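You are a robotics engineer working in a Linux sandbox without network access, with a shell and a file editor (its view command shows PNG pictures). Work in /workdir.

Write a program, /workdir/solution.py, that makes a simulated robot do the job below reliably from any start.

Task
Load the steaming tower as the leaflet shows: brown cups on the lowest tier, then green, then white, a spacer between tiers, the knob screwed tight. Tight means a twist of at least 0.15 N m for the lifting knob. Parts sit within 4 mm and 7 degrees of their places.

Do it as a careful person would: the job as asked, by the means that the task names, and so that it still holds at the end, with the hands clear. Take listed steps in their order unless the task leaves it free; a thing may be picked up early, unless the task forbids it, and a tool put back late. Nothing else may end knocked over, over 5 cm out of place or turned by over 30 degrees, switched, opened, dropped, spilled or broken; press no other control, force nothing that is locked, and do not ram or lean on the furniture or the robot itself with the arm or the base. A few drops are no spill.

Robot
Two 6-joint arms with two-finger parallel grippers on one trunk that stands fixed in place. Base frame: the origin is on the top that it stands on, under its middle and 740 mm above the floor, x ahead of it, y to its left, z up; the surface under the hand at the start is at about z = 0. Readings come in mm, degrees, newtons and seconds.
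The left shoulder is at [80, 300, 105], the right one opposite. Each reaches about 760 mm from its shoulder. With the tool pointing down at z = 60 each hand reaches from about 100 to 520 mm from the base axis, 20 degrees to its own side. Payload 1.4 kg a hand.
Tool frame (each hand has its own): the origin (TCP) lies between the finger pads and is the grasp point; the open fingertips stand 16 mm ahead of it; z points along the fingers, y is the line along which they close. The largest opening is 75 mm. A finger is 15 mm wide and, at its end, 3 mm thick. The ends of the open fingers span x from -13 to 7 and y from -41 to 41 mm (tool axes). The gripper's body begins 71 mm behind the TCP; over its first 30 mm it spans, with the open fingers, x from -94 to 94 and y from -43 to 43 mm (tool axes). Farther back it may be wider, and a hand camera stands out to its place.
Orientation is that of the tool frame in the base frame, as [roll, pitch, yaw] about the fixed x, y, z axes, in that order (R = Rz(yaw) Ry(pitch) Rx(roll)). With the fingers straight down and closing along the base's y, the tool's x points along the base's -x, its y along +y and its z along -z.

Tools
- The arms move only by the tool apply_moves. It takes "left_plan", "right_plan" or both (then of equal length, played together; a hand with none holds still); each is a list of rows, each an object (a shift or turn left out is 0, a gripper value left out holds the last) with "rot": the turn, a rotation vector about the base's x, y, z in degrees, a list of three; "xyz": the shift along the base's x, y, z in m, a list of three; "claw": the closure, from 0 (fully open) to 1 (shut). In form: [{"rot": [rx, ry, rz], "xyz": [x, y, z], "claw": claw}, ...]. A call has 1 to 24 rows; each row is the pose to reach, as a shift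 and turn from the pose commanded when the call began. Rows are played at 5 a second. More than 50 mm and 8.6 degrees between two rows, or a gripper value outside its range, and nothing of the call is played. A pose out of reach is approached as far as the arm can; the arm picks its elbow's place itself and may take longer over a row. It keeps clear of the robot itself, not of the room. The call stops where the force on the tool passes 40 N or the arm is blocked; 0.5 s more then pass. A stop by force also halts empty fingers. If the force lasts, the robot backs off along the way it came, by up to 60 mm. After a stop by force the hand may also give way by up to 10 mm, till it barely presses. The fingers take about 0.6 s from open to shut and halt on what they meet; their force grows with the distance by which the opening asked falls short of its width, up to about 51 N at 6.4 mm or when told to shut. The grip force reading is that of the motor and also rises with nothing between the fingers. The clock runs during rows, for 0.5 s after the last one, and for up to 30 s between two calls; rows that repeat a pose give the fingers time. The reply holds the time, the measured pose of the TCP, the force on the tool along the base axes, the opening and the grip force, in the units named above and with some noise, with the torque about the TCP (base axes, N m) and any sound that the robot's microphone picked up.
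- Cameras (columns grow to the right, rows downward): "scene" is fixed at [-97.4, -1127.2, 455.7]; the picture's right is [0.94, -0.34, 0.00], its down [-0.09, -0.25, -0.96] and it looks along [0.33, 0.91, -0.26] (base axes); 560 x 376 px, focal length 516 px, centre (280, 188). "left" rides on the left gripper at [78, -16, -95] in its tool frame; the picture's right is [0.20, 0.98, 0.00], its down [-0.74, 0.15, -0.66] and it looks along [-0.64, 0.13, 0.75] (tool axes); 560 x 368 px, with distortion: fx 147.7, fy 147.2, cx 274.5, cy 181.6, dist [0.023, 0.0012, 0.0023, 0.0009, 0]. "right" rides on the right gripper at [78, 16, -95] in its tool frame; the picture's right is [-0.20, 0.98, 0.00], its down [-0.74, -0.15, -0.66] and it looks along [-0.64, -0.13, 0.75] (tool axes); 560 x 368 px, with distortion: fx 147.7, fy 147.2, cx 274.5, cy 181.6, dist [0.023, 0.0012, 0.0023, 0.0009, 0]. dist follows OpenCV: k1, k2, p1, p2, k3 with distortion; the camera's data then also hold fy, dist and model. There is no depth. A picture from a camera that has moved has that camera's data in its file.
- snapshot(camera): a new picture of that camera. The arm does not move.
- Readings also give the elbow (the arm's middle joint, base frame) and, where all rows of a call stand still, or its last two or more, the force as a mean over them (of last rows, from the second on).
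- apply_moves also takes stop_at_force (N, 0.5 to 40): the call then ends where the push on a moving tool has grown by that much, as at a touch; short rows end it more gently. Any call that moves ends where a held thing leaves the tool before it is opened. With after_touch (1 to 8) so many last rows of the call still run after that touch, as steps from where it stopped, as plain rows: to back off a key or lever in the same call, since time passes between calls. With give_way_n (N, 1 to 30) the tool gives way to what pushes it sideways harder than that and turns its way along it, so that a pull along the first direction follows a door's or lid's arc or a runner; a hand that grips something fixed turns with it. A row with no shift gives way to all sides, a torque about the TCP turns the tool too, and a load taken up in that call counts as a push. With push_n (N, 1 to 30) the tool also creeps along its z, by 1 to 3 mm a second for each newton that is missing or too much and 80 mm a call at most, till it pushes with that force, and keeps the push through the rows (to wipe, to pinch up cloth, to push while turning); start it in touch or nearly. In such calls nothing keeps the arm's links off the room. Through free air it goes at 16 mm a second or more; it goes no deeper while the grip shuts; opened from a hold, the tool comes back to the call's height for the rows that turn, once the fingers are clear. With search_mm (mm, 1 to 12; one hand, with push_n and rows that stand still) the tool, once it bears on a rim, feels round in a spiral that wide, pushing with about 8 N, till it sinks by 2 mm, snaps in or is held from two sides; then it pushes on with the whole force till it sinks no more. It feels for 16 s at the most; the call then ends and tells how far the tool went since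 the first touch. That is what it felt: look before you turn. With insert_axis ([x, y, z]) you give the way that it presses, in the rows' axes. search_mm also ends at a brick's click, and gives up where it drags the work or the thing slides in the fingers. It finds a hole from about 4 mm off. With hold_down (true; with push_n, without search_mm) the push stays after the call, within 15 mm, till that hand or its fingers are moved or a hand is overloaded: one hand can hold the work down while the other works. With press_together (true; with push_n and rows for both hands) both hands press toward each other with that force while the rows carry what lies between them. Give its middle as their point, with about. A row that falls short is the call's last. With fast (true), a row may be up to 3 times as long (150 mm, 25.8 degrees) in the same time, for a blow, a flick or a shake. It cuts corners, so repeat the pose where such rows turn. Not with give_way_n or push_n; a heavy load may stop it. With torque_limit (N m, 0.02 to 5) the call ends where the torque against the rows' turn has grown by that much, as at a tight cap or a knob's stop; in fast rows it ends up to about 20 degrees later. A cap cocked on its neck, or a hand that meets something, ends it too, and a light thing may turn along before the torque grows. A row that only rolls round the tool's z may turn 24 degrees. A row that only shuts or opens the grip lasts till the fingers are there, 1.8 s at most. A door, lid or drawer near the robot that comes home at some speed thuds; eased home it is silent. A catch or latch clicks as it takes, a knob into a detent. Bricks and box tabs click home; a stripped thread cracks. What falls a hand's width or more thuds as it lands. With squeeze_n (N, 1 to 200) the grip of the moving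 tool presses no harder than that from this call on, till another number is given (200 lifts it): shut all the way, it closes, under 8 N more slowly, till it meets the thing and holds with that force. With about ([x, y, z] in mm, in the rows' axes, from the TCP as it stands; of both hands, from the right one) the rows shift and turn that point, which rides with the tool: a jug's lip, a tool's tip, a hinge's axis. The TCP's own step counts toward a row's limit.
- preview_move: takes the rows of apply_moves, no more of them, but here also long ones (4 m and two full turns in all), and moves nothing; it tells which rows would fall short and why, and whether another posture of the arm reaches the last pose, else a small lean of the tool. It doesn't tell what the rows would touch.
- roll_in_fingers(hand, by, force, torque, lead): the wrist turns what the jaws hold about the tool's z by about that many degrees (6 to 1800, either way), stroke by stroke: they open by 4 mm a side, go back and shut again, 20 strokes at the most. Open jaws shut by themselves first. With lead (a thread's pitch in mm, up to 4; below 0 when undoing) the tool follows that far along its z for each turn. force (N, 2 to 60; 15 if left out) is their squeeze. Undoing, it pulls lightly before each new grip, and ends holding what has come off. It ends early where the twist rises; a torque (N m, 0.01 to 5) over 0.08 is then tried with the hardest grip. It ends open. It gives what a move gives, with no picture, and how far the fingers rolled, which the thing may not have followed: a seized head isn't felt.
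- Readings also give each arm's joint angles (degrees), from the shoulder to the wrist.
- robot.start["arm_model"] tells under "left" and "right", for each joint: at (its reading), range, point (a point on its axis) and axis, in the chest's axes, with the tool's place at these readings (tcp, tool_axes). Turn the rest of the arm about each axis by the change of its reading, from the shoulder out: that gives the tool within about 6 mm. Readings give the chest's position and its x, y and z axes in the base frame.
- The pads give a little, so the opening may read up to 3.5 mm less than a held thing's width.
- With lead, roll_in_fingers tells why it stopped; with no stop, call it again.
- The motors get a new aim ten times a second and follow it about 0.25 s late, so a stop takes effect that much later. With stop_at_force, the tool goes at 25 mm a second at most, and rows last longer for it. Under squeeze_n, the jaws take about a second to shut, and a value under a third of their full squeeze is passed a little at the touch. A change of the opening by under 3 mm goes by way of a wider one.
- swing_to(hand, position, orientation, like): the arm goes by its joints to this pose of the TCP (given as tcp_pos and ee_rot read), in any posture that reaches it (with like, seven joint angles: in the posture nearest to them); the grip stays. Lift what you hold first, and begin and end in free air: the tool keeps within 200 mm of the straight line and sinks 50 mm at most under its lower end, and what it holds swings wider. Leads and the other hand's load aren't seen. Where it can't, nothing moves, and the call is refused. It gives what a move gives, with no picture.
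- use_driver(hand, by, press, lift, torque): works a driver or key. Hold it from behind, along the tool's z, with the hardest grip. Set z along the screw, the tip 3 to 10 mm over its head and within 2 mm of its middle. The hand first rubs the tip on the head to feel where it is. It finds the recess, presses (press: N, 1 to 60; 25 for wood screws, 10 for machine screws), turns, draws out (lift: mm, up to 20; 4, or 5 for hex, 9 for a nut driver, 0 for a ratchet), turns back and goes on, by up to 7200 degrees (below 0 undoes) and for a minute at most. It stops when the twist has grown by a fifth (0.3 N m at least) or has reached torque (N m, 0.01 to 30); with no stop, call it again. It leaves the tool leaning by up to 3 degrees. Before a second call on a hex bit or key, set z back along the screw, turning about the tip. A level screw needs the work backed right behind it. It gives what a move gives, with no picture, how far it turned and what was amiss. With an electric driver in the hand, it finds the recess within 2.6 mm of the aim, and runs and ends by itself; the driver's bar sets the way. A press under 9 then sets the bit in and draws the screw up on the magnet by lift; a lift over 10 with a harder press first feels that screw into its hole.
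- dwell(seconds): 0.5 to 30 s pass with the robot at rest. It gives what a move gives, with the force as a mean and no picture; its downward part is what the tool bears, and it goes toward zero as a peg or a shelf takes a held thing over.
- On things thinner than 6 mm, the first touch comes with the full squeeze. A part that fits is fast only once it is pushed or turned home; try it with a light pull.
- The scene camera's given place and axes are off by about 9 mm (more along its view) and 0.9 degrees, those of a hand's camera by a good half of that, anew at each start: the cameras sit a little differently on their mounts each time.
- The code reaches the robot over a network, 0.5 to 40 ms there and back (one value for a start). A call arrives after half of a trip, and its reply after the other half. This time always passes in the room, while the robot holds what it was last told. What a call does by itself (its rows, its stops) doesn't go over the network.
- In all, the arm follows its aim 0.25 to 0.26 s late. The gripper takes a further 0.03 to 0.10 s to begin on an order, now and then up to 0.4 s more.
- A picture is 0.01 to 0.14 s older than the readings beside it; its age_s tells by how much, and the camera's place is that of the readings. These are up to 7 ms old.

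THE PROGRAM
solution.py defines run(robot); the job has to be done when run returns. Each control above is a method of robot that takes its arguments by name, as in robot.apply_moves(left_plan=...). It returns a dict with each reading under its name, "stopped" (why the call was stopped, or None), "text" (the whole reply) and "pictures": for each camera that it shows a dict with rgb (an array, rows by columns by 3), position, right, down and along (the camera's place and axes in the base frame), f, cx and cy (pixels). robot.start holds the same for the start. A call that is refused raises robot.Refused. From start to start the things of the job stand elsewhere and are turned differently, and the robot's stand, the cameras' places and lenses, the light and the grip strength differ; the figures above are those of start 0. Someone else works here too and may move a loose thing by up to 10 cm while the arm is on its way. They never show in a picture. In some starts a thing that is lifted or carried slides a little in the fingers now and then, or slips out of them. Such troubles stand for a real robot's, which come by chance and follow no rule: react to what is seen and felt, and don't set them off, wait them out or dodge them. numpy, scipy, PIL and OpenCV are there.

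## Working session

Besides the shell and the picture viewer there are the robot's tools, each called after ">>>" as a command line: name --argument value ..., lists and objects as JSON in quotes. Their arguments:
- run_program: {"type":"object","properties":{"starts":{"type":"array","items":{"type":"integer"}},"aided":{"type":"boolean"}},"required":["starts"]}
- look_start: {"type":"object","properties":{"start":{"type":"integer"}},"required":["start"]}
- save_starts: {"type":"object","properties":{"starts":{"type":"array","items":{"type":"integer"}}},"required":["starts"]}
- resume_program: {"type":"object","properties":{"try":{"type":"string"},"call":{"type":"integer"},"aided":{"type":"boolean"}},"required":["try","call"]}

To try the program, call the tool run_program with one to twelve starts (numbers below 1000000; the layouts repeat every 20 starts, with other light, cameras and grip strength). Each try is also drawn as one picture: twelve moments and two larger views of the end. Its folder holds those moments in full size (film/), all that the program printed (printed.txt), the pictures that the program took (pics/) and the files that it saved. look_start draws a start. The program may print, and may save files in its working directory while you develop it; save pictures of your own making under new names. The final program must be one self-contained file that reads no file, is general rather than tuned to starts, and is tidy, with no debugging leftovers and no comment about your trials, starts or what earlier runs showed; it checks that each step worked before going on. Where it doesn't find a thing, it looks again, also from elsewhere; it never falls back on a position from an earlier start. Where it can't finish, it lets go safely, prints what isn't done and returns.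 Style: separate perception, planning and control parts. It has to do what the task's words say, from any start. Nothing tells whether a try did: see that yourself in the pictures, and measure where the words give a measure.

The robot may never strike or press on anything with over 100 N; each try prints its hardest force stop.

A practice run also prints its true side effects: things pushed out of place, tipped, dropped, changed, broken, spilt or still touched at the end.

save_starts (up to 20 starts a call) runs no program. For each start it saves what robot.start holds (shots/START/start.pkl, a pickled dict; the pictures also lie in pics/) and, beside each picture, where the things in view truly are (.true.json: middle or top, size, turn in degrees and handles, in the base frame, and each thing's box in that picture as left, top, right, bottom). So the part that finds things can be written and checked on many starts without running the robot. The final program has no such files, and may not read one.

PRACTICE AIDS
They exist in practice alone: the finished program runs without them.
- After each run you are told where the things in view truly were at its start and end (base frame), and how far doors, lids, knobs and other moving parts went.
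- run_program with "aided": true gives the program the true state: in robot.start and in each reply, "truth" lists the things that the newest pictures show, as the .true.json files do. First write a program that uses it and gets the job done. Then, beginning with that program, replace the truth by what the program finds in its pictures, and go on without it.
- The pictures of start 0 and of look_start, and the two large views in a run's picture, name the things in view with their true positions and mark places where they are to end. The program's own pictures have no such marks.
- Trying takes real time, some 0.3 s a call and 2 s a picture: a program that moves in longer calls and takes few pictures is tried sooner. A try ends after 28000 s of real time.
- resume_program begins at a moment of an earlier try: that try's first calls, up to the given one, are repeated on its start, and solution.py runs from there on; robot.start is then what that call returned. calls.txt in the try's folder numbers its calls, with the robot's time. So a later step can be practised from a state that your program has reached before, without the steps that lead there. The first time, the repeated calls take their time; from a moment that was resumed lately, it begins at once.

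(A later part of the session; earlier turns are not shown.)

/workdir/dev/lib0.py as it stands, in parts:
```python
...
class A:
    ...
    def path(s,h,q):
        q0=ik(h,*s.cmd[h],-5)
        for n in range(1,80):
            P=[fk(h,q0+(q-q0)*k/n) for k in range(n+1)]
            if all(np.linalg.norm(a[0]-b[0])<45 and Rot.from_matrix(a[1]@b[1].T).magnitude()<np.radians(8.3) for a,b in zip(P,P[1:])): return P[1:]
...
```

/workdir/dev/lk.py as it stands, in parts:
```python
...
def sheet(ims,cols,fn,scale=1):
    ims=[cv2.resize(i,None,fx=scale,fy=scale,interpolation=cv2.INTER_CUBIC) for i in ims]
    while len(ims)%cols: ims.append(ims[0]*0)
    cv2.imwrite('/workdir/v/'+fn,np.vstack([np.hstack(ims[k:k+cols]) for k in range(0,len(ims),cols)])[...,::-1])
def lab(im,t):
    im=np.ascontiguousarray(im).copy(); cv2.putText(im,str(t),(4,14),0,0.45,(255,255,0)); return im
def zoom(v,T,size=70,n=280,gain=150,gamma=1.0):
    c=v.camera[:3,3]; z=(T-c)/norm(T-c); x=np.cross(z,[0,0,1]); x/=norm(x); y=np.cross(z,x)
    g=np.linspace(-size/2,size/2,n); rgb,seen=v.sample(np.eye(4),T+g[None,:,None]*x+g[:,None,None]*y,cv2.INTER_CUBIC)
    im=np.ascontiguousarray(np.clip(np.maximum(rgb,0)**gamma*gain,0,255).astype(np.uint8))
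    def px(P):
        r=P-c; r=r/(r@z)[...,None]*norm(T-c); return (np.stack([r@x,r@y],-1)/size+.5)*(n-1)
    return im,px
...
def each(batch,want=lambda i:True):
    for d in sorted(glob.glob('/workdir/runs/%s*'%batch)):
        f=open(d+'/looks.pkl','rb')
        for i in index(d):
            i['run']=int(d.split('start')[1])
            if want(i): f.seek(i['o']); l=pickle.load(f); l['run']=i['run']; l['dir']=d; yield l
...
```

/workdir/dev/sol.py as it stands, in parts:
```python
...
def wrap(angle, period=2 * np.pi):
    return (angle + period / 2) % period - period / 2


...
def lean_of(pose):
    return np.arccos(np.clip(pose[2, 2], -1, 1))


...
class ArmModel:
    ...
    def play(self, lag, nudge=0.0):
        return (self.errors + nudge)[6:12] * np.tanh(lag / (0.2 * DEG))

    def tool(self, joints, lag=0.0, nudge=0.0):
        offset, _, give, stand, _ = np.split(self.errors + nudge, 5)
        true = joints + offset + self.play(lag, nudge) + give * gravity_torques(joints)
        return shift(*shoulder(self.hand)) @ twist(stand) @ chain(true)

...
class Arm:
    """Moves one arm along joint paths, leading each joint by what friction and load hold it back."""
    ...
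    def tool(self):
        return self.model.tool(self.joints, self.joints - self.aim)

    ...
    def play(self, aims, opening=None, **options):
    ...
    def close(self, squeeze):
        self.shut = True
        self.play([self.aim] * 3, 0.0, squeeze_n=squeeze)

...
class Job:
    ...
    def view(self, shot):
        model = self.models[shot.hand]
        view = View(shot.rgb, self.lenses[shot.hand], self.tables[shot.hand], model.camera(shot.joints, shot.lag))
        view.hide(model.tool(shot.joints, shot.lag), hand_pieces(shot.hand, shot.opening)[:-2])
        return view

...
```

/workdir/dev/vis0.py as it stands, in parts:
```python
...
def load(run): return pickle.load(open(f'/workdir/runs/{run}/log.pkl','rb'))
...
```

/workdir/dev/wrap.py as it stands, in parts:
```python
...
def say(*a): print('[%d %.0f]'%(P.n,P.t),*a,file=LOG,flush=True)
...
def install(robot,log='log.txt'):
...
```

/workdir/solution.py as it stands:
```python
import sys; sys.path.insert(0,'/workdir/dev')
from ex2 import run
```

```bash
cd /workdir/dev; cat > devdrop.py <<'E'
import sys, os, traceback; sys.path.insert(0,'/workdir/dev')
import wrap, sol, numpy as np
def run(robot):
    R=np.random.default_rng(int(os.getcwd().split('start')[1])); S=dict(n=-1)
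    hold,follow=sol.Arm.hold,sol.Arm.follow
    def hold2(a,kind,pose):
        hold(a,kind,pose); S['n']=R.choice([1,2,2,2,3,3,4]) if R.random()<(0.25 if kind in sol.CUPS else 0.45) and sol.lean_of(pose)<0.1 else -1
    def follow2(a,path,*x,**k):
        if a.load:
            S['n']-=1
            if S['n']==0:
                follow(a,path[:int(len(path)*R.uniform(.3,1))+1],*x,**k); wrap.say('INJECT',a.load.kind,a.tool[:3,3])
                w=a.opening; d=np.r_[R.normal(0,.03),0,0,-abs(R.normal(0,.05)),R.normal(0,.05),0].clip(-.07,.07); aim=a.aim
                a.play([aim+d,aim+2*d,aim+d,aim],[0,w+10,w+10,w+10]); a.close(14)
        return follow(a,path,*x,**k)
    sol.Arm.hold,sol.Arm.follow=hold2,follow2
    try: sol.run(wrap.install(robot))
    except Exception as e:
        wrap.LOG.write(traceback.format_exc()); wrap.LOG.flush(); raise SystemExit('crash: %r'%e)
E
cp devdrop.py ../solution.py
```

```text
(no output)
```

>>> run_program --starts '[140,141,142,152,155,159]' --aided true

```text
start 140: the program ran to its end; ended at 1287 s after 805 calls; force stops 0; side effects: none; picture: runs/016_start140/film.png
truly, at the start (base frame, mm): tower base middle [234.0, 51.0, 66.0], turned 90.0 degrees; bean cake cup middle [333.0, -291.0, 13.0], turned 136.0 degrees; bean cake cup middle [212.0, -85.0, 13.0], turned -82.0 degrees; bean cake cup middle [499.0, -180.0, 13.0], turned 20.0 degrees; bean cake cup middle [417.0, -182.0, 13.0], turned -121.0 degrees; tier spacer middle [351.0, 104.0, 13.0], turned -79.0 degrees; cup tier middle [428.0, 238.0, 9.0], turned -79.0 degrees; pandan cake cup middle [175.0, -285.0, 13.0], turned 3.0 degrees; pandan cake cup middle [497.0, -88.0, 13.0], turned 9.0 degrees; pandan cake cup middle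 [335.0, -180.0, 13.0], turned 98.0 degrees; pandan cake cup middle [578.0, -240.0, 13.0], turned 85.0 degrees; tier spacer middle [236.0, 261.0, 13.0], turned -76.0 degrees; cup tier middle [207.0, 411.0, 9.0], turned 1.0 degrees; shrimp cake cup middle [450.0, -306.0, 13.0], turned -63.0 degrees; shrimp cake cup middle [375.0, -14.0, 13.0], turned 58.0 degrees; shrimp cake cup middle [195.0, -178.0, 13.0], turned -4.0 degrees
truly, at the end (base frame, mm): tower base middle [234.0, 51.0, 66.0], turned 89.0 degrees; cup tier middle [234.0, 51.0, 67.0], turned -92.0 degrees; cup tier middle [234.0, 51.0, 110.0], turned -91.0 degrees; shrimp cake cup middle [284.0, 49.0, 106.0], turned -117.0 degrees; shrimp cake cup middle [236.0, 100.0, 106.0], turned 17.0 degrees; shrimp cake cup middle [234.0, 2.0, 106.0], turned 10.0 degrees; shrimp cake cup middle [184.0, 53.0, 106.0], turned -117.0 degrees; lifting knob middle [234.0, 51.0, 133.0], turned 161.0 degrees; long slat middle [347.0, -482.0, 17.0], turned 0.0 degrees; long slat middle [351.0, -434.0, 17.0], turned 1.0 degrees; long slat middle [343.0, -530.0, 17.0], turned -1.0 degrees; end slat middle [337.0, -381.0, 15.0], turned 1.0 degrees; mould board middle [333.0, -700.0, 13.0], turned -90.0 degrees; folded orange t-shirt middle [266.0, 805.0, 31.0], turned -89.0 degrees; folded orange t-shirt middle [258.0, 797.0, 10.0], turned -91.0 degrees
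Step 4: the brown cup has left the fingers.
Step 4: the brown cup has left the fingers.
Step 5: the spacer has left the fingers.
Step 7: the green cup is not where it was.
Step 7: the green cup has left the fingers.
Step 15: the white cup has left the fingers.
The tower is loaded and its knob is tight.

start 141: the program ran to its end; ended at 1764 s after 985 calls; force stops 0; side effects: none; picture: runs/016_start141/film.png
truly, at the start (base frame, mm): tower base middle [303.0, -155.0, 66.0], turned -91.0 degrees; bean cake cup middle [335.0, -467.0, 13.0], turned 145.0 degrees; bean cake cup middle [173.0, -255.0, 13.0], turned -102.0 degrees; bean cake cup middle [501.0, -377.0, 13.0], turned 2.0 degrees; bean cake cup middle [417.0, -382.0, 13.0], turned -121.0 degrees; tier spacer middle [308.0, -8.0, 13.0], turned -63.0 degrees; cup tier middle [437.0, 49.0, 9.0], turned -80.0 degrees; pandan cake cup middle [201.0, -448.0, 13.0], turned 29.0 degrees; pandan cake cup middle [499.0, -297.0, 13.0], turned -27.0 degrees; pandan cake cup middle [329.0, -382.0, 13.0], turned 94.0 degrees; pandan cake cup middle [515.0, -488.0, 13.0], turned 31.0 degrees; tier spacer middle [220.0, -37.0, 13.0], turned -100.0 degrees; cup tier middle [198.0, 160.0, 9.0], turned -97.0 degrees; shrimp cake cup middle [423.0, -468.0, 13.0], turned -71.0 degrees; shrimp cake cup middle [335.0, -297.0, 13.0], turned 51.0 degrees; shrimp cake cup middle [201.0, -342.0, 13.0], turned -96.0 degrees
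truly, at the end (base frame, mm): tower base middle [303.0, -155.0, 66.0], turned -91.0 degrees; bean cake cup middle [301.0, -206.0, 20.0], turned 144.0 degrees; bean cake cup middle [305.0, -104.0, 20.0], turned 3.0 degrees; bean cake cup middle [253.0, -154.0, 20.0], turned 17.0 degrees; cup tier middle [437.0, 49.0, 9.0], turned -80.0 degrees; pandan cake cup middle [356.0, -159.0, 67.0], turned 87.0 degrees; pandan cake cup middle [335.0, -121.0, 84.0], turned 108.0 degrees; pandan cake cup middle [303.0, -105.0, 61.0], turned 141.0 degrees; pandan cake cup middle [520.0, -174.0, 26.0], turned -166.0 degrees; tier spacer middle [220.0, -37.0, 13.0], turned -100.0 degrees; cup tier middle [303.0, -155.0, 68.0], turned 179.0 degrees; shrimp cake cup middle [423.0, -468.0, 13.0], turned -71.0 degrees; shrimp cake cup middle [335.0, -297.0, 13.0], turned 51.0 degrees; shrimp cake cup middle [201.0, -342.0, 13.0], turned -96.0 degrees; shrimp cake cup middle [417.0, -291.0, 13.0], turned 177.0 degrees; lifting knob middle [441.0, -163.0, 14.0], turned -134.0 degrees
Step 2: the brown cup is not where it was.
Step 3: the brown cup has left the fingers.
Step 8: the green cup has left the fingers.
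Step 8: the green cup has left the fingers.
Step 8: the green cup has left the fingers.
Step 8: the green cup does not reach its seat.
Step 8: the green cup does not reach its seat.
Step 8: the green cup has left the fingers.
Step 8: the green cup has left the fingers.
Step 8: the green cup has left the fingers.
Step 8: the fallen green cup is out of reach.
Not done: put on a green cup, put on a green cup, put on a green cup, put on a spacer, put on a tier, put on a white cup, put on a white cup, put on a white cup, put on a white cup, put on a knob, tighten the knob.

start 142: the program ran to its end; ended at 1613 s after 987 calls; force stops 0; side effects: none; picture: runs/016_start142/film.png
truly, at the start (base frame, mm): tower base middle [212.0, -154.0, 66.0], turned 93.0 degrees; bean cake cup middle [335.0, -467.0, 13.0], turned 145.0 degrees; bean cake cup middle [353.0, -199.0, 13.0], turned -99.0 degrees; bean cake cup middle [499.0, -380.0, 13.0], turned 20.0 degrees; bean cake cup middle [417.0, -382.0, 13.0], turned -121.0 degrees; tier spacer middle [254.0, -41.0, 13.0], turned -91.0 degrees; cup tier middle [401.0, -35.0, 9.0], turned -92.0 degrees; pandan cake cup middle [147.0, -453.0, 13.0], turned -25.0 degrees; pandan cake cup middle [499.0, -297.0, 13.0], turned -27.0 degrees; pandan cake cup middle [337.0, -387.0, 13.0], turned 95.0 degrees; pandan cake cup middle [512.0, -508.0, 13.0], turned 87.0 degrees; tier spacer middle [180.0, 33.0, 13.0], turned -82.0 degrees; cup tier middle [423.0, 208.0, 9.0], turned 31.0 degrees; shrimp cake cup middle [428.0, -493.0, 13.0], turned -56.0 degrees; shrimp cake cup middle [252.0, -291.0, 13.0], turned 31.0 degrees; shrimp cake cup middle [159.0, -365.0, 13.0], turned -72.0 degrees
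truly, at the end (base frame, mm): tower base middle [212.0, -154.0, 66.0], turned 93.0 degrees; bean cake cup middle [208.0, -104.0, 20.0], turned 90.0 degrees; cup tier middle [212.0, -154.0, 67.0], turned -87.0 degrees; pandan cake cup middle [210.0, -105.0, 63.0], turned 108.0 degrees; pandan cake cup middle [162.0, -156.0, 63.0], turned 142.0 degrees; pandan cake cup middle [262.0, -152.0, 63.0], turned -97.0 degrees; tier spacer middle [211.0, -153.0, 89.0], turned 129.0 degrees; cup tier middle [211.0, -153.0, 110.0], turned 2.0 degrees; shrimp cake cup middle [212.0, -203.0, 106.0], turned 6.0 degrees; shrimp cake cup middle [209.0, -105.0, 106.0], turned 70.0 degrees; shrimp cake cup middle [260.0, -152.0, 106.0], turned 28.0 degrees; shrimp cake cup middle [162.0, -155.0, 106.0], turned -48.0 degrees; lifting knob middle [212.0, -154.0, 133.0], turned -87.0 degrees; end slat middle [333.0, -580.0, 15.0], turned 0.0 degrees; long slat middle [351.0, -634.0, 17.0], turned 1.0 degrees; long slat middle [347.0, -682.0, 17.0], turned 0.0 degrees
Step 1: the brown cup has left the fingers.
Step 1: the brown cup has left the fingers.
Step 2: the brown cup has left the fingers.
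Step 5: the spacer has left the fingers.
Step 10: the green cup has left the fingers.
Step 10: the green cup has left the fingers.
Step 11: the spacer has left the fingers.
Step 13: the white cup has left the fingers.
Step 16: the white cup has left the fingers.
Step 16: the white cup has left the fingers.
The tower is loaded and its knob is tight.

start 152: the program ran to its end; ended at 717 s after 397 calls; force stops 0; side effects: none; picture: runs/016_start152/film.png
truly, at the start (base frame, mm): tower base middle [313.0, 150.0, 66.0], turned -90.0 degrees; bean cake cup middle [335.0, -167.0, 13.0], turned 145.0 degrees; bean cake cup middle [137.0, 94.0, 13.0], turned -90.0 degrees; bean cake cup middle [499.0, -80.0, 13.0], turned 20.0 degrees; bean cake cup middle [417.0, -82.0, 13.0], turned -121.0 degrees; tier spacer middle [218.0, 260.0, 13.0], turned -109.0 degrees; cup tier middle [437.0, 352.0, 9.0], turned -80.0 degrees; pandan cake cup middle [132.0, -166.0, 13.0], turned 3.0 degrees; pandan cake cup middle [499.0, 3.0, 13.0], turned -27.0 degrees; pandan cake cup middle [335.0, -80.0, 13.0], turned 98.0 degrees; pandan cake cup middle [503.0, -170.0, 13.0], turned -21.0 degrees; tier spacer middle [304.0, 311.0, 13.0], turned -65.0 degrees; cup tier middle [287.0, 513.0, 9.0], turned -98.0 degrees; shrimp cake cup middle [422.0, -184.0, 13.0], turned -88.0 degrees; shrimp cake cup middle [315.0, 7.0, 13.0], turned 44.0 degrees; shrimp cake cup middle [186.0, 15.0, 13.0], turned -12.0 degrees
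truly, at the end (base frame, mm): tower base middle [313.0, 150.0, 66.0], turned -90.0 degrees; bean cake cup middle [101.0, -37.0, 13.0], turned -10.0 degrees; bean cake cup middle [364.0, 150.0, 20.0], turned 14.0 degrees; bean cake cup middle [499.0, -80.0, 13.0], turned 20.0 degrees; bean cake cup middle [417.0, -82.0, 13.0], turned -121.0 degrees; tier spacer middle [218.0, 260.0, 13.0], turned -109.0 degrees; cup tier middle [437.0, 352.0, 9.0], turned -80.0 degrees; pandan cake cup middle [132.0, -166.0, 13.0], turned 3.0 degrees; pandan cake cup middle [499.0, 3.0, 13.0], turned -27.0 degrees; pandan cake cup middle [335.0, -80.0, 13.0], turned 98.0 degrees; pandan cake cup middle [503.0, -170.0, 13.0], turned -21.0 degrees; tier spacer middle [304.0, 311.0, 13.0], turned -65.0 degrees; cup tier middle [287.0, 513.0, 9.0], turned -98.0 degrees; shrimp cake cup middle [422.0, -184.0, 13.0], turned -88.0 degrees; shrimp cake cup middle [307.0, 9.0, 13.0], turned 51.0 degrees; shrimp cake cup middle [200.0, 4.0, 13.0], turned -11.0 degrees
Step 1: the brown cup has left the fingers.
Step 2: the brown cup has left the fingers.
Step 2: the brown cup has left the fingers.
Not done: put on a brown cup, put on a brown cup, put on a brown cup, put on a spacer, put on a tier, put on a green cup, put on a green cup, put on a green cup, put on a green cup, put on a spacer, put on a tier, put on a white cup, put on a white cup, put on a white cup, put on a white cup, put on a knob, tighten the knob.

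start 155: the program ran to its end; ended at 4074 s after 1794 calls; force stops 1, the hardest at 40 N; side effects: none; picture: runs/016_start155/film.png
truly, at the start (base frame, mm): tower base middle [313.0, -150.0, 66.0], turned -90.0 degrees; bean cake cup middle [333.0, -481.0, 13.0], turned 140.0 degrees; bean cake cup middle [138.0, -168.0, 13.0], turned -52.0 degrees; bean cake cup middle [534.0, -393.0, 13.0], turned 5.0 degrees; bean cake cup middle [417.0, -382.0, 13.0], turned -121.0 degrees; tier spacer middle [307.0, -38.0, 13.0], turned 3.0 degrees; cup tier middle [438.0, 50.0, 9.0], turned -78.0 degrees; pandan cake cup middle [146.0, -388.0, 13.0], turned -21.0 degrees; pandan cake cup middle [454.0, -210.0, 13.0], turned 2.0 degrees; pandan cake cup middle [335.0, -380.0, 13.0], turned 98.0 degrees; pandan cake cup middle [516.0, -499.0, 13.0], turned -19.0 degrees; tier spacer middle [252.0, -30.0, 13.0], turned -123.0 degrees; cup tier middle [341.0, 219.0, 9.0], turned -127.0 degrees; shrimp cake cup middle [435.0, -478.0, 13.0], turned -82.0 degrees; shrimp cake cup middle [281.0, -292.0, 13.0], turned 40.0 degrees; shrimp cake cup middle [234.0, -397.0, 13.0], turned -30.0 degrees
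truly, at the end (base frame, mm): tower base middle [316.0, -150.0, 66.0], turned -91.0 degrees; bean cake cup middle [317.0, -99.0, 20.0], turned -146.0 degrees; bean cake cup middle [265.0, -150.0, 20.0], turned -115.0 degrees; cup tier middle [316.0, -150.0, 68.0], turned -90.0 degrees; pandan cake cup middle [265.0, -151.0, 63.0], turned 67.0 degrees; pandan cake cup middle [367.0, -151.0, 63.0], turned 99.0 degrees; pandan cake cup middle [316.0, -102.0, 63.0], turned 148.0 degrees; pandan cake cup middle [315.0, -200.0, 63.0], turned -132.0 degrees; cup tier middle [316.0, -150.0, 85.0], turned 178.0 degrees; shrimp cake cup middle [435.0, -478.0, 13.0], turned -82.0 degrees; shrimp cake cup middle [281.0, -292.0, 13.0], turned 40.0 degrees; shrimp cake cup middle [234.0, -397.0, 13.0], turned -30.0 degrees; shrimp cake cup middle [455.0, -288.0, 13.0], turned -169.0 degrees; lifting knob middle [486.0, -84.0, 14.0], turned -106.0 degrees; folded orange t-shirt middle [266.0, 605.0, 31.0], turned -89.0 degrees; folded orange t-shirt middle [258.0, 597.0, 10.0], turned -91.0 degrees
Step 1: the brown cup is not seen on its seat.
Step 1: the fallen brown cup is out of reach.
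Step 5: the spacer has left the fingers.
Step 5: the spacer has left the fingers.
Step 6: the tier has left the fingers.
Step 8: the green cup is not where it was.
Step 11: no spacer is within reach.
Step 11: no spacer is within reach.
Step 11: no spacer is within reach.
Step 12: stopped in row 4 (left hand): the force on the tool passed its limit at 40 N (the readings are from after the stop); the commanded pose is now the measured one.
Step 12: the tier is not seen on its seat.
Step 12: no tier is within reach.
Step 12: no tier is within reach.
Step 12: no tier is within reach.
Step 12: no tier is within reach.
Step 12: no tier is within reach.
Step 12: no tier is within reach.
Step 12: no tier is within reach.
Step 12: no tier is within reach.
Not done: put on a tier, put on a white cup, put on a white cup, put on a white cup, put on a white cup, put on a knob, tighten the knob.

start 159: the program ran to its end; ended at 1388 s after 937 calls; force stops 0; side effects: none; picture: runs/016_start159/film.png
truly, at the start (base frame, mm): tower base middle [228.0, -56.0, 66.0], turned 89.0 degrees; bean cake cup middle [335.0, -367.0, 13.0], turned 145.0 degrees; bean cake cup middle [208.0, -189.0, 13.0], turned -101.0 degrees; bean cake cup middle [524.0, -286.0, 13.0], turned 12.0 degrees; bean cake cup middle [417.0, -282.0, 13.0], turned -121.0 degrees; tier spacer middle [274.0, 67.0, 13.0], turned -52.0 degrees; cup tier middle [432.0, 141.0, 9.0], turned -84.0 degrees; pandan cake cup middle [156.0, -287.0, 13.0], turned -19.0 degrees; pandan cake cup middle [499.0, -197.0, 13.0], turned -27.0 degrees; pandan cake cup middle [335.0, -280.0, 13.0], turned 98.0 degrees; pandan cake cup middle [540.0, -385.0, 13.0], turned 78.0 degrees; tier spacer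 middle [178.0, 86.0, 13.0], turned -56.0 degrees; cup tier middle [274.0, 311.0, 9.0], turned -105.0 degrees; shrimp cake cup middle [456.0, -365.0, 13.0], turned -89.0 degrees; shrimp cake cup middle [335.0, -197.0, 13.0], turned 51.0 degrees; shrimp cake cup middle [248.0, -284.0, 13.0], turned -45.0 degrees
truly, at the end (base frame, mm): tower base middle [229.0, -55.0, 66.0], turned 88.0 degrees; cup tier middle [229.0, -55.0, 110.0], turned -2.0 degrees; pandan cake cup middle [180.0, -51.0, 63.0], turned 166.0 degrees; pandan cake cup middle [225.0, -106.0, 63.0], turned 57.0 degrees; pandan cake cup middle [278.0, -59.0, 63.0], turned 156.0 degrees; pandan cake cup middle [232.0, -6.0, 63.0], turned 37.0 degrees; cup tier middle [229.0, -55.0, 67.0], turned -94.0 degrees; shrimp cake cup middle [280.0, -58.0, 106.0], turned 4.0 degrees; shrimp cake cup middle [231.0, -5.0, 106.0], turned 92.0 degrees; shrimp cake cup middle [227.0, -105.0, 106.0], turned -3.0 degrees; shrimp cake cup middle [178.0, -53.0, 106.0], turned -139.0 degrees; lifting knob middle [229.0, -55.0, 133.0], turned -88.0 degrees; end slat middle [333.0, -480.0, 15.0], turned 0.0 degrees; long slat middle [351.0, -534.0, 17.0], turned 1.0 degrees; long slat middle [347.0, -582.0, 17.0], turned 0.0 degrees; long slat middle [343.0, -630.0, 17.0], turned -1.0 degrees
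Step 6: the tier has left the fingers.
Step 6: the tier has left the fingers.
Step 8: the fingers missed the green cup.
Step 8: the green cup has left the fingers.
Step 10: the fingers missed the green cup.
Step 11: the spacer has left the fingers.
Step 15: the white cup has left the fingers.
Step 17: the knob has left the fingers.
The tower is loaded and its knob is tight.
```

```bash
cd /workdir/runs; for r in 141 152; do echo == $r; grep -v "  glide\|  track\|  hold\|  nod\|  wind" 016_start$r/log.txt | cut -c1-190 | awk -v r=$r 'r==152 || /green/ {p=1} p' | head -110; done
```

```text
== 141
[58 84] tower [ 307.2 -151.3   19.3    0.     0.    -1.2] {'brown': [9, 7, 6, 5], 'green': [9, 6, 6, 5], 'white': [6, 5, 5, 3], 'space': [9, 9], 'tier': [13, 8], 'knob': [7], 'base': []}
[58 84] PLAN brown cup right cost 10 [ 421.6 -376.9] tilt 0 seat [50.  0. 14.] spot None
[65 113]   closed 51.0 14.2
[79 126] PLACED brown cup [('bean c', -4.6, -3.9, 20.0, -92.0, 0)]
[79 126] PLAN brown cup right cost 11 [ 176.8 -252.7] tilt 0 seat [ -0. -50.  14.] spot None
[84 133] HITCH in confirm the brown cup is not where it was
[84 133] RECOVER
[86 134] SEARCH brown cup [9, 7, 1]
[92 144] INSPECTED [ 264.7 -269.    26. ] 3
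[92 144] FOUND None
[92 144] PLAN brown cup right cost 11 [ 340.  -462.6] tilt 0 seat [ -0. -50.  14.] spot None
[98 154]   closed 51.1 11.5
[111 166] PLACED brown cup [('bean c', -4.2, -4.7, 20.0, 144.0, 0)]
[111 166] PLAN brown cup right cost 13 [ 265.4 -268.9] tilt 5 seat [ 0. 50. 14.] spot None
[120 178]   closed 50.8 14.0
[126 188] INJECT brown cup [ 306.5 -101.5  132.3]
[127 190] SOUND heard: thud
[128 194] HITCH in close the brown cup has left the fingers
[128 194] RECOVER
[131 197] SEARCH brown cup [13, 1]
[137 211] INSPECTED [ 236.7 -262.8   26. ] 3
[143 221] INSPECTED [ 305.6 -101.9   32.3] 3
[143 221] FOUND None
[143 221] PLAN brown cup right cost 13 [ 505.5 -370.9] tilt 0 seat [-50.   0.  14.] spot None
[152 234]   closed 51.3 11.4
[168 252] PLACED brown cup [('bean c', -3.0, -2.9, 20.0, 17.0, 0)]
[168 252] PLAN spacer right cost 10 [311.1  -5.2] tilt 15 seat [ 0.   0.  39.7] spot None
[178 267]   closed 20.9 30.9
[193 284] PLACED spacer [('tower ', -4.1, -3.3, 66.0, -91.0, 0), ('tier s', -4.1, -4.3, 46.0, -79.0, 0)]
[193 284] PLAN tier right cost 7 [199.2 162.3] tilt 15 seat [ 0.  0. 43.] spot None
[202 298]   closed 23.0 52.7
[218 318] PLACED tier [('tower ', -3.9, -3.0, 66.0, -91.0, 0), ('tier s', -3.9, -4.0, 46.0, -79.0, 0), ('cup ti', -3.9, -4.0, 68.0, 178.0, 0)]
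[218 318] PLAN green cup right cost 10 [ 333.  -378.3] tilt 0 seat [ 0. 50. 57.] spot None
[227 333]   closed 51.0 11.4
[243 350] PLACED green cup [('bean c', -1.8, -1.8, 20.0, 3.0, 0), ('pandan', -2.8, -3.8, 61.0, 145.0, 2)]
[243 350] PLAN green cup right cost 11 [ 206.1 -444.3] tilt 0 seat [ -0. -50.  57.] spot None
[250 363]   closed 51.2 10.7
[254 370] INJECT green cup [ 225.9 -266.   120.7]
[255 371] SOUND heard: thud
[256 376] HITCH in close the green cup has left the fingers
[256 376] RECOVER
[259 378] SEARCH green cup [24, 8, 1]
[265 393] INSPECTED [ 228.7 -266.4   26. ] 3
[265 393] FOUND None
[265 393] PLAN green cup right cost 12 [ 227.3 -268.2] tilt 5 seat [50.  0. 57.] spot None
[274 405]   closed 51.4 12.0
[280 412] INJECT green cup [ 354.5 -151.6  171.2]
[282 418] HITCH in close the green cup has left the fingers
[282 418] RECOVER
[285 421] SEARCH green cup [28, 10]
[291 429] INSPECTED [ 355.7 -153.7   75.3] 3
[308 465] INSPECTED [ 416.8 -179.    20.6] 3
[330 506] INSPECTED [ 408.8 -122.4   20.6] 3
[351 556] INSPECTED [ 380.3 -236.4   20.6] 3
[367 591] FOUND None
[367 591] PLAN green cup right cost 13 [ 500.7 -291.4] tilt 0 seat [50.  0. 57.] spot None
[377 608]   closed 51.2 11.1
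[385 620] INJECT green cup [ 355.7 -154.3  122.7]
[387 626] HITCH in close the green cup has left the fingers
[387 626] RECOVER
[390 629] SEARCH green cup [17]
[396 638] INSPECTED [ 359.9 -150.6   75.3] 3
[413 674] INSPECTED [ 406.8 -164.6   20.6] 3
[435 716] INSPECTED [399.1 -83.4  20.6] 3
[467 783] INSPECTED [ 370.8 -236.6   20.6] 3
[473 800] FOUND None
[473 800] PLAN green cup right cost 16 [ 518.7 -482.3] tilt 0 seat [50.  0. 57.] spot None
[482 816]   closed 50.9 11.3
[501 840] HITCH in lower the green cup does not reach its seat
[501 840] RECOVER
[511 854] SETDOWN [ 340.  -399.9   26.1] 0 [('pandan', -4.0, -5.1, 13.0, 143.0, 0)]
[512 854] SEARCH green cup [3]
[518 865] INSPECTED [ 337.7 -398.7   13. ] 3
[533 893] INSPECTED [ 412.6 -178.    20.6] 3
[557 936] INSPECTED [ 357.6 -155.2   68. ] 3
[563 952] INSPECTED [ 408.  -125.1   20.6] 3
[569 968] INSPECTED [394.3 -53.3  26. ] 3
[597 1022] FOUND None
[597 1022] PLAN green cup right cost 10 [ 341.2 -400.7] tilt 0 seat [50.  0. 57.] spot None
[606 1036]   closed 51.1 10.3
[625 1056] HITCH in lower the green cup does not reach its seat
[625 1056] RECOVER
[635 1071] SETDOWN [ 341.4 -401.6   26.1] 0 [('pandan', -2.4, -5.4, 13.0, 145.0, 0)]
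[636 1071] SEARCH green cup [3]
[642 1082] INSPECTED [ 343.5 -401.5   13. ] 3
[657 1109] INSPECTED [ 414.5 -179.1   20.6] 3
[665 1127] INSPECTED [ 341.1 -131.1   72.7] 3
[673 1144] INSPECTED [ 371.4 -199.4   13. ] 3
[693 1182] INSPECTED [ 407.4 -125.5   20.6] 3
[699 1198] INSPECTED [394.6 -51.8  26. ] 3
[727 1252] FOUND None
[727 1252] PLAN green cup right cost 11 [ 343.9 -402.8] tilt 0 seat [50.  0. 57.] spot None
[735 1266]   closed 51.2 9.7
[737 1268] INJECT green cup [ 339.9 -403.    73.7]
[739 1274] HITCH in close the green cup has left the fingers
[739 1274] RECOVER
[742 1276] SEARCH green cup [1]
[748 1291] INSPECTED [ 343.  -401.5   26. ] 3
[781 1348] INSPECTED [ 361.9 -153.8   65.5] 3
[787 1363] INSPECTED [ 407.9 -126.1   20.6] 3
[793 1378] INSPECTED [393.8 -49.6  26. ] 3
[821 1432] FOUND None
[821 1432] PLAN green cup right cost 11 [ 342.  -403.6] tilt 0 seat [50.  0. 57.] spot None
[830 1447]   closed 51.2 11.5
[836 1455] INJECT green cup [ 361.8 -161.2  183.8]
[838 1461] HITCH in close the green cup has left the fingers
[838 1461] RECOVER
[841 1464] SEARCH green cup []
[847 1471] INSPECTED [ 359.8 -154.5   75.3] 3
[847 1471] FOUND (array([ 368.8, -145. ,   92.2]), 21, [('bean c', -16.8, -12.0, 20.0, -92.0, 0), ('pandan', -12.8, -14.0, 67.0, 87.0, 22), ('pandan', -3.8, -4.0, 94.0, -120.0, 22)])
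== 152
[58 83] tower [314.1 150.2  19.3   0.    0.   -0.1] {'brown': [11, 9, 8, 7], 'green': [12, 11, 7, 6], 'white': [11, 11, 10, 6], 'space': [7, 6], 'tier': [9, 5], 'knob': [9], 'base': []}
[58 83] PLAN brown cup left cost 10 [137.4  94.5] tilt 0 seat [50.  0. 14.] spot None
[67 117]   closed 50.9 11.7
[71 122] INJECT brown cup [139.7  90.9 177.7]
[72 123] SOUND heard: thud
[73 128] HITCH in close the brown cup has left the fingers
[73 128] RECOVER
[76 130] SEARCH brown cup [11, 9, 7]
[82 141] INSPECTED [136.5  89.1  13. ] 3
[99 174] INSPECTED [109.5 -38.8  20.6] 3
[99 174] FOUND (array([110.8, -39.5,  20.6]), 50, [('bean c', -1.8, -0.5, 21.0, -36.0, 50)])
[111 198]   closed 48.9 12.2
[120 211] SETDOWN [105.9 -48.1  26.2] 1 [('bean c', 0.1, 0.1, 13.0, -38.0, 0)]
[120 211] PLAN brown cup left cost 10 [106.4 -49.4] tilt 0 seat [50.  0. 14.] spot None
[129 233]   closed 51.0 10.7
[145 250] PLACED brown cup [('bean c', 0.7, 0.5, 20.0, 14.0, 0)]
[145 250] PLAN brown cup right cost 12 [ 335.6 -168.4] tilt 0 seat [ -0. -50.  14.] spot None
[157 272]   closed 50.9 12.7
[161 277] STOPPED stopped in row 12 (right hand): the held thing left the tool; the commanded pose is now the measured one [('left_torque', [0.03, 0.0, -0.03]), ('left_width', 63.8), ('right
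[162 278] HITCH in travel the brown cup has left the fingers
[162 278] RECOVER
[165 280] SEARCH brown cup [18, 12]
[171 290] INSPECTED [346.7   4.4  13. ] 3
[171 290] FOUND (array([369.9,   0.5,  26. ]), 90, [('bean c', -6.9, -1.5, 29.0, -164.0, 125)])
[181 312]   closed 44.9 14.4
[182 313] STOPPED stopped in row 4 (right hand): the held thing left the tool; the commanded pose is now the measured one [('left_torque', [-0.02, 0.01, 0.01]), ('left_width', 63.8), ('right
[183 314] HITCH in glide the brown cup has left the fingers
[183 314] RECOVER
[186 316] SEARCH brown cup [20, 15]
[202 349] INSPECTED [430.4  46.6  13. ] 3
[208 362] INSPECTED [359.4   7.8  13. ] 3
[208 362] FOUND (array([360.7,   8.9,  13. ]), 180, [('bean c', -1.7, 1.1, 13.0, -149.0, 180)])
[215 378]   closed 51.0 14.0
[225 402] SETDOWN [170.2  97.2  21.2] 125 [('bean c', 12.8, 2.8, 13.0, 94.0, 180)]
[225 402] SEARCH brown cup [25, 18, 1]
[231 413] INSPECTED [170.2  97.2  26. ] 3
[231 413] FOUND (array([183.3, 100.8,  13. ]), 180, [('bean c', -0.3, -0.8, 13.0, 94.0, 180)])
[237 427]   closed 51.0 14.2
[247 443] SETDOWN [116.9   8.6  23.6] 115 [('bean c', -9.9, -12.6, 13.0, -61.0, 180)]
[247 443] SEARCH brown cup [26, 19, 1]
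[253 454] INSPECTED [116.9   8.6  26. ] 3
[253 454] FOUND (array([108.2,  -4.5,  13. ]), 180, [('bean c', -1.2, 0.5, 13.0, -61.0, 180)])
[259 466]   closed 50.8 11.0
[272 489] SETDOWN [158.5  88.3  23.6] 115 [('bean c', 6.5, -16.3, 13.0, -133.0, 180)]
[272 489] SEARCH brown cup [26, 19, 1]
[278 500] INSPECTED [158.5  88.3  26. ] 3
[278 500] FOUND (array([166.2,  72.2,  13. ]), 180, [('bean c', -1.2, -0.2, 13.0, -133.0, 180)])
[285 516]   closed 50.9 10.8
[295 530] SETDOWN [120.  -11.8  23.6] 115 [('bean c', -4.0, -14.2, 13.0, 136.0, 180)]
[295 530] SEARCH brown cup [28, 21, 1]
[301 542] INSPECTED [120.  -11.8  26. ] 3
[301 542] FOUND (array([117.7, -26.5,  13. ]), 180, [('bean c', -1.7, 0.5, 13.0, 136.0, 180)])
[309 558]   closed 51.1 9.6
[321 575] SETDOWN [137.   68.6  23.6] 115 [('bean c', -5.0, -12.6, 13.0, 54.0, 180)]
[321 575] SEARCH brown cup [29, 21, 1]
[327 586] INSPECTED [137.   68.6  26. ] 3
[327 586] FOUND (array([133.2,  56.7,  13. ]), 180, [('bean c', -1.2, -0.7, 13.0, 54.0, 180)])
[334 601]   closed 51.1 11.1
[344 616] SETDOWN [112.8 -29.4  23.7] 115 [('bean c', -2.8, -18.6, 13.0, 62.0, 180)]
[344 616] SEARCH brown cup [31, 21, 1]
[350 627] INSPECTED [112.8 -29.4  26. ] 3
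[350 627] FOUND (array([110.9, -47.6,  13. ]), 180, [('bean c', -0.9, -0.4, 13.0, 62.0, 180)])
[360 648]   closed 51.1 11.0
[369 662] SETDOWN [129.4  72.8  23.6] 115 [('bean c', 19.6, -0.8, 13.0, 162.0, 180)]
[369 662] SEARCH brown cup [32, 21, 1]
[375 675] INSPECTED [129.4  72.8  26. ] 3
[375 675] FOUND (array([149.2,  73.4,  13. ]), 180, [('bean c', -0.2, -1.4, 13.0, 162.0, 180)])
[382 689]   closed 50.6 9.4
[393 706] SETDOWN [112.8 -29.4  23.6] 115 [('bean c', -11.8, -7.6, 13.0, -10.0, 180)]
[393 706] RECOVER
```

```bash
cd /workdir/runs; grep -v "  glide\|  track\|  hold\|  nod\|  wind\|closed\|PLAN.*cup\|PLACED.*cup" 016_start155/log.txt | cut -c1-170 | head -75; for r in 140 142 159; do echo == $r; grep "INJECT\|INSPECTED\|FOUND (\|SETDOWN\|STOPPED\|missed" 016_start$r/log.txt | cut -c1-150; done
```

```text
[58 84] tower [ 310.5 -152.6   19.3    0.     0.    -0.2] {'brown': [10, 7, 7, 6], 'green': [8, 7, 6, 2], 'white': [7, 6, 5, 4], 'space': [11, 10], 'tier': [12, 10], 'kno
[78 125] HITCH in place the brown cup is not seen on its seat
[78 125] RECOVER
[80 128] SEARCH brown cup [10, 7, 7]
[86 138] INSPECTED [ 360.4 -153.8   32.3] 3
[86 138] FOUND (array([ 362. , -153.4,   18.5]), 5, [('bean c', 2.0, 4.4, 20.0, -84.0, 0)])
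[86 138] HITCH in right the fallen brown cup is out of reach
[86 138] RECOVER
[88 142] SEARCH brown cup [13, 8, 7]
[94 152] INSPECTED [ 338.3 -117.1   32.3] 3
[94 152] FOUND None
[165 256] PLAN spacer right cost 10 [250.5 -31.6] tilt 15 seat [ 0.   0.  39.7] spot None
[181 279] INJECT spacer [ 303.7 -123.   174. ]
[183 283] HITCH in close the spacer has left the fingers
[183 283] RECOVER
[186 285] SEARCH spacer [21]
[192 296] INSPECTED [ 302.9 -123.4   32.3] 3
[201 323] INSPECTED [  48.8 -393.8   10.2] 3
[210 346] INSPECTED [   0.4 -254.8   13. ] 3
[221 380] INSPECTED [  -9.8 -418.4   13. ] 3
[233 413] INSPECTED [ 25.9 326.3  13. ] 3
[245 454] INSPECTED [602.5 101.7  10.2] 3
[260 491] INSPECTED [ 2.9 56.7 10.2] 3
[266 504] INSPECTED [  76.1 -204.3   10.2] 3
[272 516] INSPECTED [46.1 -0.7 13. ] 3
[281 537] INSPECTED [  26.2 -293.4   10.2] 3
[288 558] INSPECTED [ 72.2 205.2  10.2] 3
[306 614] INSPECTED [  3.8 251.5  13. ] 3
[316 636] INSPECTED [402.8 378.5  10.2] 3
[326 664] INSPECTED [  16.3 -339.6   13. ] 3
[331 680] HITCH in travel no clear way was found
[340 716] INSPECTED [  7.  195.4  10.2] 3
[348 740] INSPECTED [  2.9 -53.2  10.2] 3
[358 772] INSPECTED [-36.3 312.4  10.2] 3
[363 788] FOUND None
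[363 788] PLAN spacer right cost 10 [304.1 -39.1] tilt 15 seat [ 0.   0.  39.7] spot None
[380 816] INJECT spacer [ 309.7 -152.4  175.4]
[382 820] HITCH in close the spacer has left the fingers
[382 820] RECOVER
[385 822] SEARCH spacer []
[391 834] INSPECTED [ 322.2 -156.5   32.3] 3
[400 858] INSPECTED [  46.6 -394.4   10.2] 3
[409 881] INSPECTED [  -0.  -255.4   13. ] 3
[418 912] INSPECTED [ -24.3 -432.4   13. ] 3
[428 935] INSPECTED [ 45.1 205.1  10.2] 3
[436 960] INSPECTED [ 28.2 322.3  13. ] 3
[448 1003] INSPECTED [594.5  89.1  10.2] 3
[461 1034] INSPECTED [   8.1 -198.5   10.2] 3
[469 1055] INSPECTED [ 3.4 53.9 10.2] 3
[475 1070] INSPECTED [  73.2 -206.1   10.2] 3
[482 1093] INSPECTED [44.7  0.7 13. ] 3
[491 1113] INSPECTED [  22.4 -299.    10.2] 3
[506 1150] INSPECTED [-26.9 345.3  10.2] 3
[516 1174] INSPECTED [402.7 378.7  10.2] 3
[526 1204] INSPECTED [  14.4 -345.3   13. ] 3
[531 1219] HITCH in travel no clear way was found
[541 1245] INSPECTED [  5.  -52.3  10.2] 3
[541 1245] HITCH in travel no clear way was found
[541 1245] HITCH in travel no clear way was found
[541 1245] HITCH in travel no clear way was found
[541 1245] INSPECTED [-17.  262.6  10.2] 0
[548 1282] FOUND None
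[548 1282] PLAN tier right cost 10 [436.1  47.8] tilt 25 seat [ 0.  0. 43.] spot None
[567 1310] INJECT tier [ 311.7 -154.9  162. ]
[569 1314] HITCH in close the tier has left the fingers
[569 1314] RECOVER
[572 1317] SEARCH tier [51]
[578 1330] INSPECTED [ 319.3 -149.3   20.9] 3
[578 1330] FOUND None
[603 1369] HITCH in confirm the green cup is not where it was
[603 1369] RECOVER
[605 1370] SEARCH green cup [53, 11, 1]
[611 1379] INSPECTED [ 128.5 -485.1   26. ] 3
[611 1379] FOUND None
[679 1471] SEARCH spacer []
== 140
[144 221] INJECT brown cup [392.9  -8.5  96.8]
[155 242] INSPECTED [391.6  -1.9  13. ] 3
[155 242] FOUND (array([415.2,   0.8,  19.4]), 31, [('bean c', -1.2, -1.8, 19.0, 54.0, 31)])
[174 274] SETDOWN [280.2 -99.7  26.4] 1 [('bean c', 0.8, 1.7, 13.0, 80.0, 0)]
[189 294] INJECT brown cup [232.1 100.5 103.3]
[200 314] INSPECTED [231.5  98.7  32.3] 3
[213 341] INJECT spacer [349.2 106.5  49.9]
[224 358] INSPECTED [438.7  79.4  26. ] 3
[281 438] INSPECTED [ 236.1 -307.5   26. ] 3
[289 451] INJECT green cup [ 234.5 -307.5   74.4]
[300 470] INSPECTED [ 234.3 -312.3   13. ] 3
[300 470] FOUND (array([ 262.6, -357.1,   26. ]), 90, [('pandan', 0.4, 0.1, 26.0, -4.0, 90)])
[316 498] SETDOWN [ 251.  -297.3   29.5] 46 [('pandan', 29.0, -6.7, 13.0, -138.0, 0)]
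[322 509] INSPECTED [ 279.3 -304.2   26. ] 3
[521 806] INJECT white cup [309.4  40.6 170.1]
[532 829] INSPECTED [494.8  49.5  26. ] 3
== 142
[70 118] INJECT brown cup [ 343.6 -196.3   71.8]
[82 141] INSPECTED [ 343.4 -191.5   26. ] 3
[91 156] INJECT brown cup [ 414.9 -385.    53.5]
[102 176] INSPECTED [ 418.1 -383.    26. ] 3
[134 218] INJECT brown cup [ 307.7 -207.6   90.6]
[145 238] INSPECTED [ 305.6 -206.9   13. ] 3
[151 250] INSPECTED [ 377.2 -212.7   26. ] 3
[151 250] FOUND (array([ 376.7, -212.4,   26. ]), 90, [('bean c', 0.3, 3.4, 26.0, -135.0, 90)])
[170 284] SETDOWN [ 391.6 -215.9   30.1] 41 [('bean c', -22.6, -18.1, 13.0, -69.0, 0)]
[176 294] INSPECTED [ 391.6 -215.9   26. ] 3
[262 409] INJECT spacer [ 210.4 -159.1  174. ]
[273 427] INSPECTED [ 210.4 -160.5   32.3] 3
[381 587] INJECT green cup [ 417.9 -251.8   76.9]
[392 605] INSPECTED [ 423.9 -263.5   26. ] 3
[405 623] INJECT green cup [ 261.7 -155.2  121.9]
[416 642] INSPECTED [ 261.2 -157.7   75.3] 3
[428 660] STOPPED stopped in row 11 (right hand): the held thing left the tool; the commanded pose is now the measured one [('left_torque', [0.03, -0.
[438 676] INSPECTED [ 419.2 -199.9   26. ] 3
[444 690] INSPECTED [213.7 -75.7  75.3] 3
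[453 721] INSPECTED [451.5  73.9  10.2] 3
[453 721] FOUND (array([450. ,  70.6,  17.7]), 80, [('tier s', -2.0, 4.4, 10.0, -62.0, 90)])
[470 757] SETDOWN [439.1  64.6  26.4] 2 [('tier s', 1.9, 5.4, 13.0, 134.0, 180)]
[541 872] INJECT white cup [ 332.3 -246.8  132.4]
[552 888] INSPECTED [ 331.1 -239.3   26. ] 3
[635 1006] INJECT white cup [ 256.5 -293.5  173.4]
[646 1024] INSPECTED [ 256.7 -292.    13. ] 3
[652 1042] INSPECTED [ 383.4 -285.1   13. ] 3
[652 1042] FOUND (array([ 381.4, -285.3,   13. ]), 180, [('shrimp', 0.6, 4.3, 13.0, -171.0, 180)])
[667 1069] SETDOWN [ 393.1 -283.8   23.6] 115 [('shrimp', 12.9, 5.8, 13.0, -164.0, 180)]
[675 1087] INSPECTED [ 393.1 -283.8   26. ] 3
[675 1087] FOUND (array([ 405.7, -281.3,   13. ]), 180, [('shrimp', 0.3, 3.3, 13.0, -164.0, 180)])
[690 1117] SETDOWN [ 371.4 -383.    23.5] 115 [('shrimp', 17.6, 5.0, 13.0, -110.0, 180)]
[696 1128] INSPECTED [ 371.4 -383.    26. ] 3
[696 1128] FOUND (array([ 388.1, -382.8,   13. ]), 180, [('shrimp', 0.9, 4.8, 13.0, -110.0, 180)])
[711 1154] SETDOWN [ 371.7 -278.5   23.6] 115 []
[717 1166] INSPECTED [ 309.1 -291.1   26. ] 3
[729 1181] INJECT white cup [ 306.4 -292.7  149.1]
[740 1200] INSPECTED [ 307.1 -289.1   26. ] 3
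== 159
[86 137] INSPECTED [279.1 -56.8  32.3] 3
[92 150] INSPECTED [ 257. -352.   26.] 3
[203 303] INJECT tier [430.4 141.1  68.5]
[214 323] INSPECTED [432.2 138.7   3.3] 3
[229 345] INJECT tier [223.6 -54.8 161.6]
[241 367] INSPECTED [221.  -54.6  20.9] 3
[248 379] INSPECTED [ 119.2 -119.5   20.3] 3
[248 379] FOUND (array([ 118.4, -119.1,   21.5]), 13, [('cup ti', -0.4, 0.1, 27.0, -95.0, 13)])
[265 416] SETDOWN [120.  100.1   6. ] 2 [('cup ti', -0.0, -1.1, 9.0, -58.0, 0)]
[337 503] HITCH in pick the fingers missed the green cup
[347 518] INSPECTED [ 156.8 -288.1   26. ] 3
[364 546] INJECT green cup [ 437.9 -116.8  134.5]
[375 566] INSPECTED [ 450.1 -112.8   26. ] 3
[448 655] HITCH in pick the fingers missed the green cup
[459 676] INSPECTED [ 156.4 -287.1   26. ] 3
[508 748] INJECT spacer [228.2 -57.1 165.1]
[519 765] INSPECTED [234.5 -54.9  75.3] 3
[599 880] INJECT white cup [ 406.4 -187.4   76.4]
[610 897] INSPECTED [ 413.  -186.2   26. ] 3
[666 969] INJECT knob [370.3   9.5  48.5]
[677 990] INSPECTED [351.6  23.5  28. ] 3
```

```bash
cd /workdir/runs; sed -n '/^\[32[5-9]/,/^\[340/p' 016_start159/log.txt | cut -c1-150; sed -n '/^\[43[6-9]/,/^\[451/p' 016_start159/log.txt | cut -c1-150| head -30; cd ../dev; cat > t20.py <<'E'
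from lk import *
ims=[]
for r,a,b,at in ((141,284,291,[356,-157,67]),(155,76,94,[361,-152,20]),(155,184,192,[311,-152,40]),(155,385,391,[311,-152,40])):
    for l in each('016_start%d'%r,lambda i:a<=i['n']<=b):
        v=l['job'].view(l['shot']); im,_=zoom(v,np.array(at,float),190,260); ims.append(lab(im,(r,l['n'])))
        if r==155 and a>100: print(l['n'],[(t['centre'],t['tilt']) for t in l['truth'] if t['name']=='tier spacer'])
sheet(ims,6,'lk.png')
E
python t20.py
```

```text
[325 490]   glide z47.5 miss [ 6.5  1.1 22.3] [-0.2 -1.2  0.6] F 0 w 70.0
[327 492]   glide z47.5 miss [ 6.7  1.  22.8] [-0.2 -1.5  0.4] F 0 w 70.0
[329 493]   glide z31.5 miss [ 6.6  0.9 38.7] [-0.2 -1.5  0.3] F 0 w 70.0
[331 494]   glide z31.5 miss [ 6.6  0.8 38.7] [-0.2 -1.5  0.3] F 0 w 70.0
[334 496]   glide z31.5 miss [ 5.8  1.3 38.5] [-0.3 -1.4  0.3] F 0 w 70.0
[336 497]   glide z31.5 miss [ 5.8  1.4 38.5] [-0.3 -1.4  0.3] F 0 w 70.0
[337 503]   closed 0.0 30.4
[337 503] HITCH in pick the fingers missed the green cup
[337 503] RECOVER
[339 505]   glide z80.0 miss [-0.1 -0.9 -0.6] [-0.   0.1 -0.4] F [-0.6  1.2 -1.4] w 34.1
[340 505]   track 0 [0. 0. 0.]
[436 642]   glide z47.6 miss [ 9.   4.2 37.7] [ 0.1 -0.8  0.2] F 0 w 70.0
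[438 644]   glide z47.6 miss [ 9.   4.4 37.6] [ 0.1 -0.8  0.2] F 0 w 70.0
[440 645]   glide z31.6 miss [ 8.9  4.4 53.6] [ 0.1 -0.8  0.3] F 0 w 70.0
[442 647]   glide z31.6 miss [ 8.9  4.4 53.5] [ 0.1 -0.8  0.3] F 0 w 70.0
[445 648]   glide z31.6 miss [ 8.4  3.8 53.5] [ 0.1 -0.8  0.3] F 0 w 70.0
[447 650]   glide z31.6 miss [ 8.3  3.8 53.4] [ 0.1 -0.7  0.2] F 0 w 70.0
[448 655]   closed 0.0 29.0
[448 655] HITCH in pick the fingers missed the green cup
[448 655] RECOVER
[450 658]   glide z85.3 miss [ 0.3  0.2 -0.1] [ 0.  -0.1 -0. ] F [ 0.4 -0.3  0.5] w 34.2
[451 658]   track 0 [0. 0. 0.]
186 [([307.0, -38.0, 13.0], 0), ([301.0, -134.0, 36.0], 60)]
188 [([307.0, -38.0, 13.0], 0), ([301.0, -134.0, 36.0], 60)]
190 [([307.0, -38.0, 13.0], 0), ([301.0, -134.0, 36.0], 60)]
192 [([307.0, -38.0, 13.0], 0), ([301.0, -134.0, 36.0], 60)]
385 [([317.0, -150.0, 46.0], 0), ([300.0, -134.0, 35.0], 59)]
387 [([317.0, -150.0, 46.0], 0), ([300.0, -134.0, 35.0], 59)]
389 [([317.0, -150.0, 46.0], 0), ([300.0, -134.0, 35.0], 59)]
391 [([317.0, -150.0, 46.0], 0), ([300.0, -134.0, 35.0], 59)]
```

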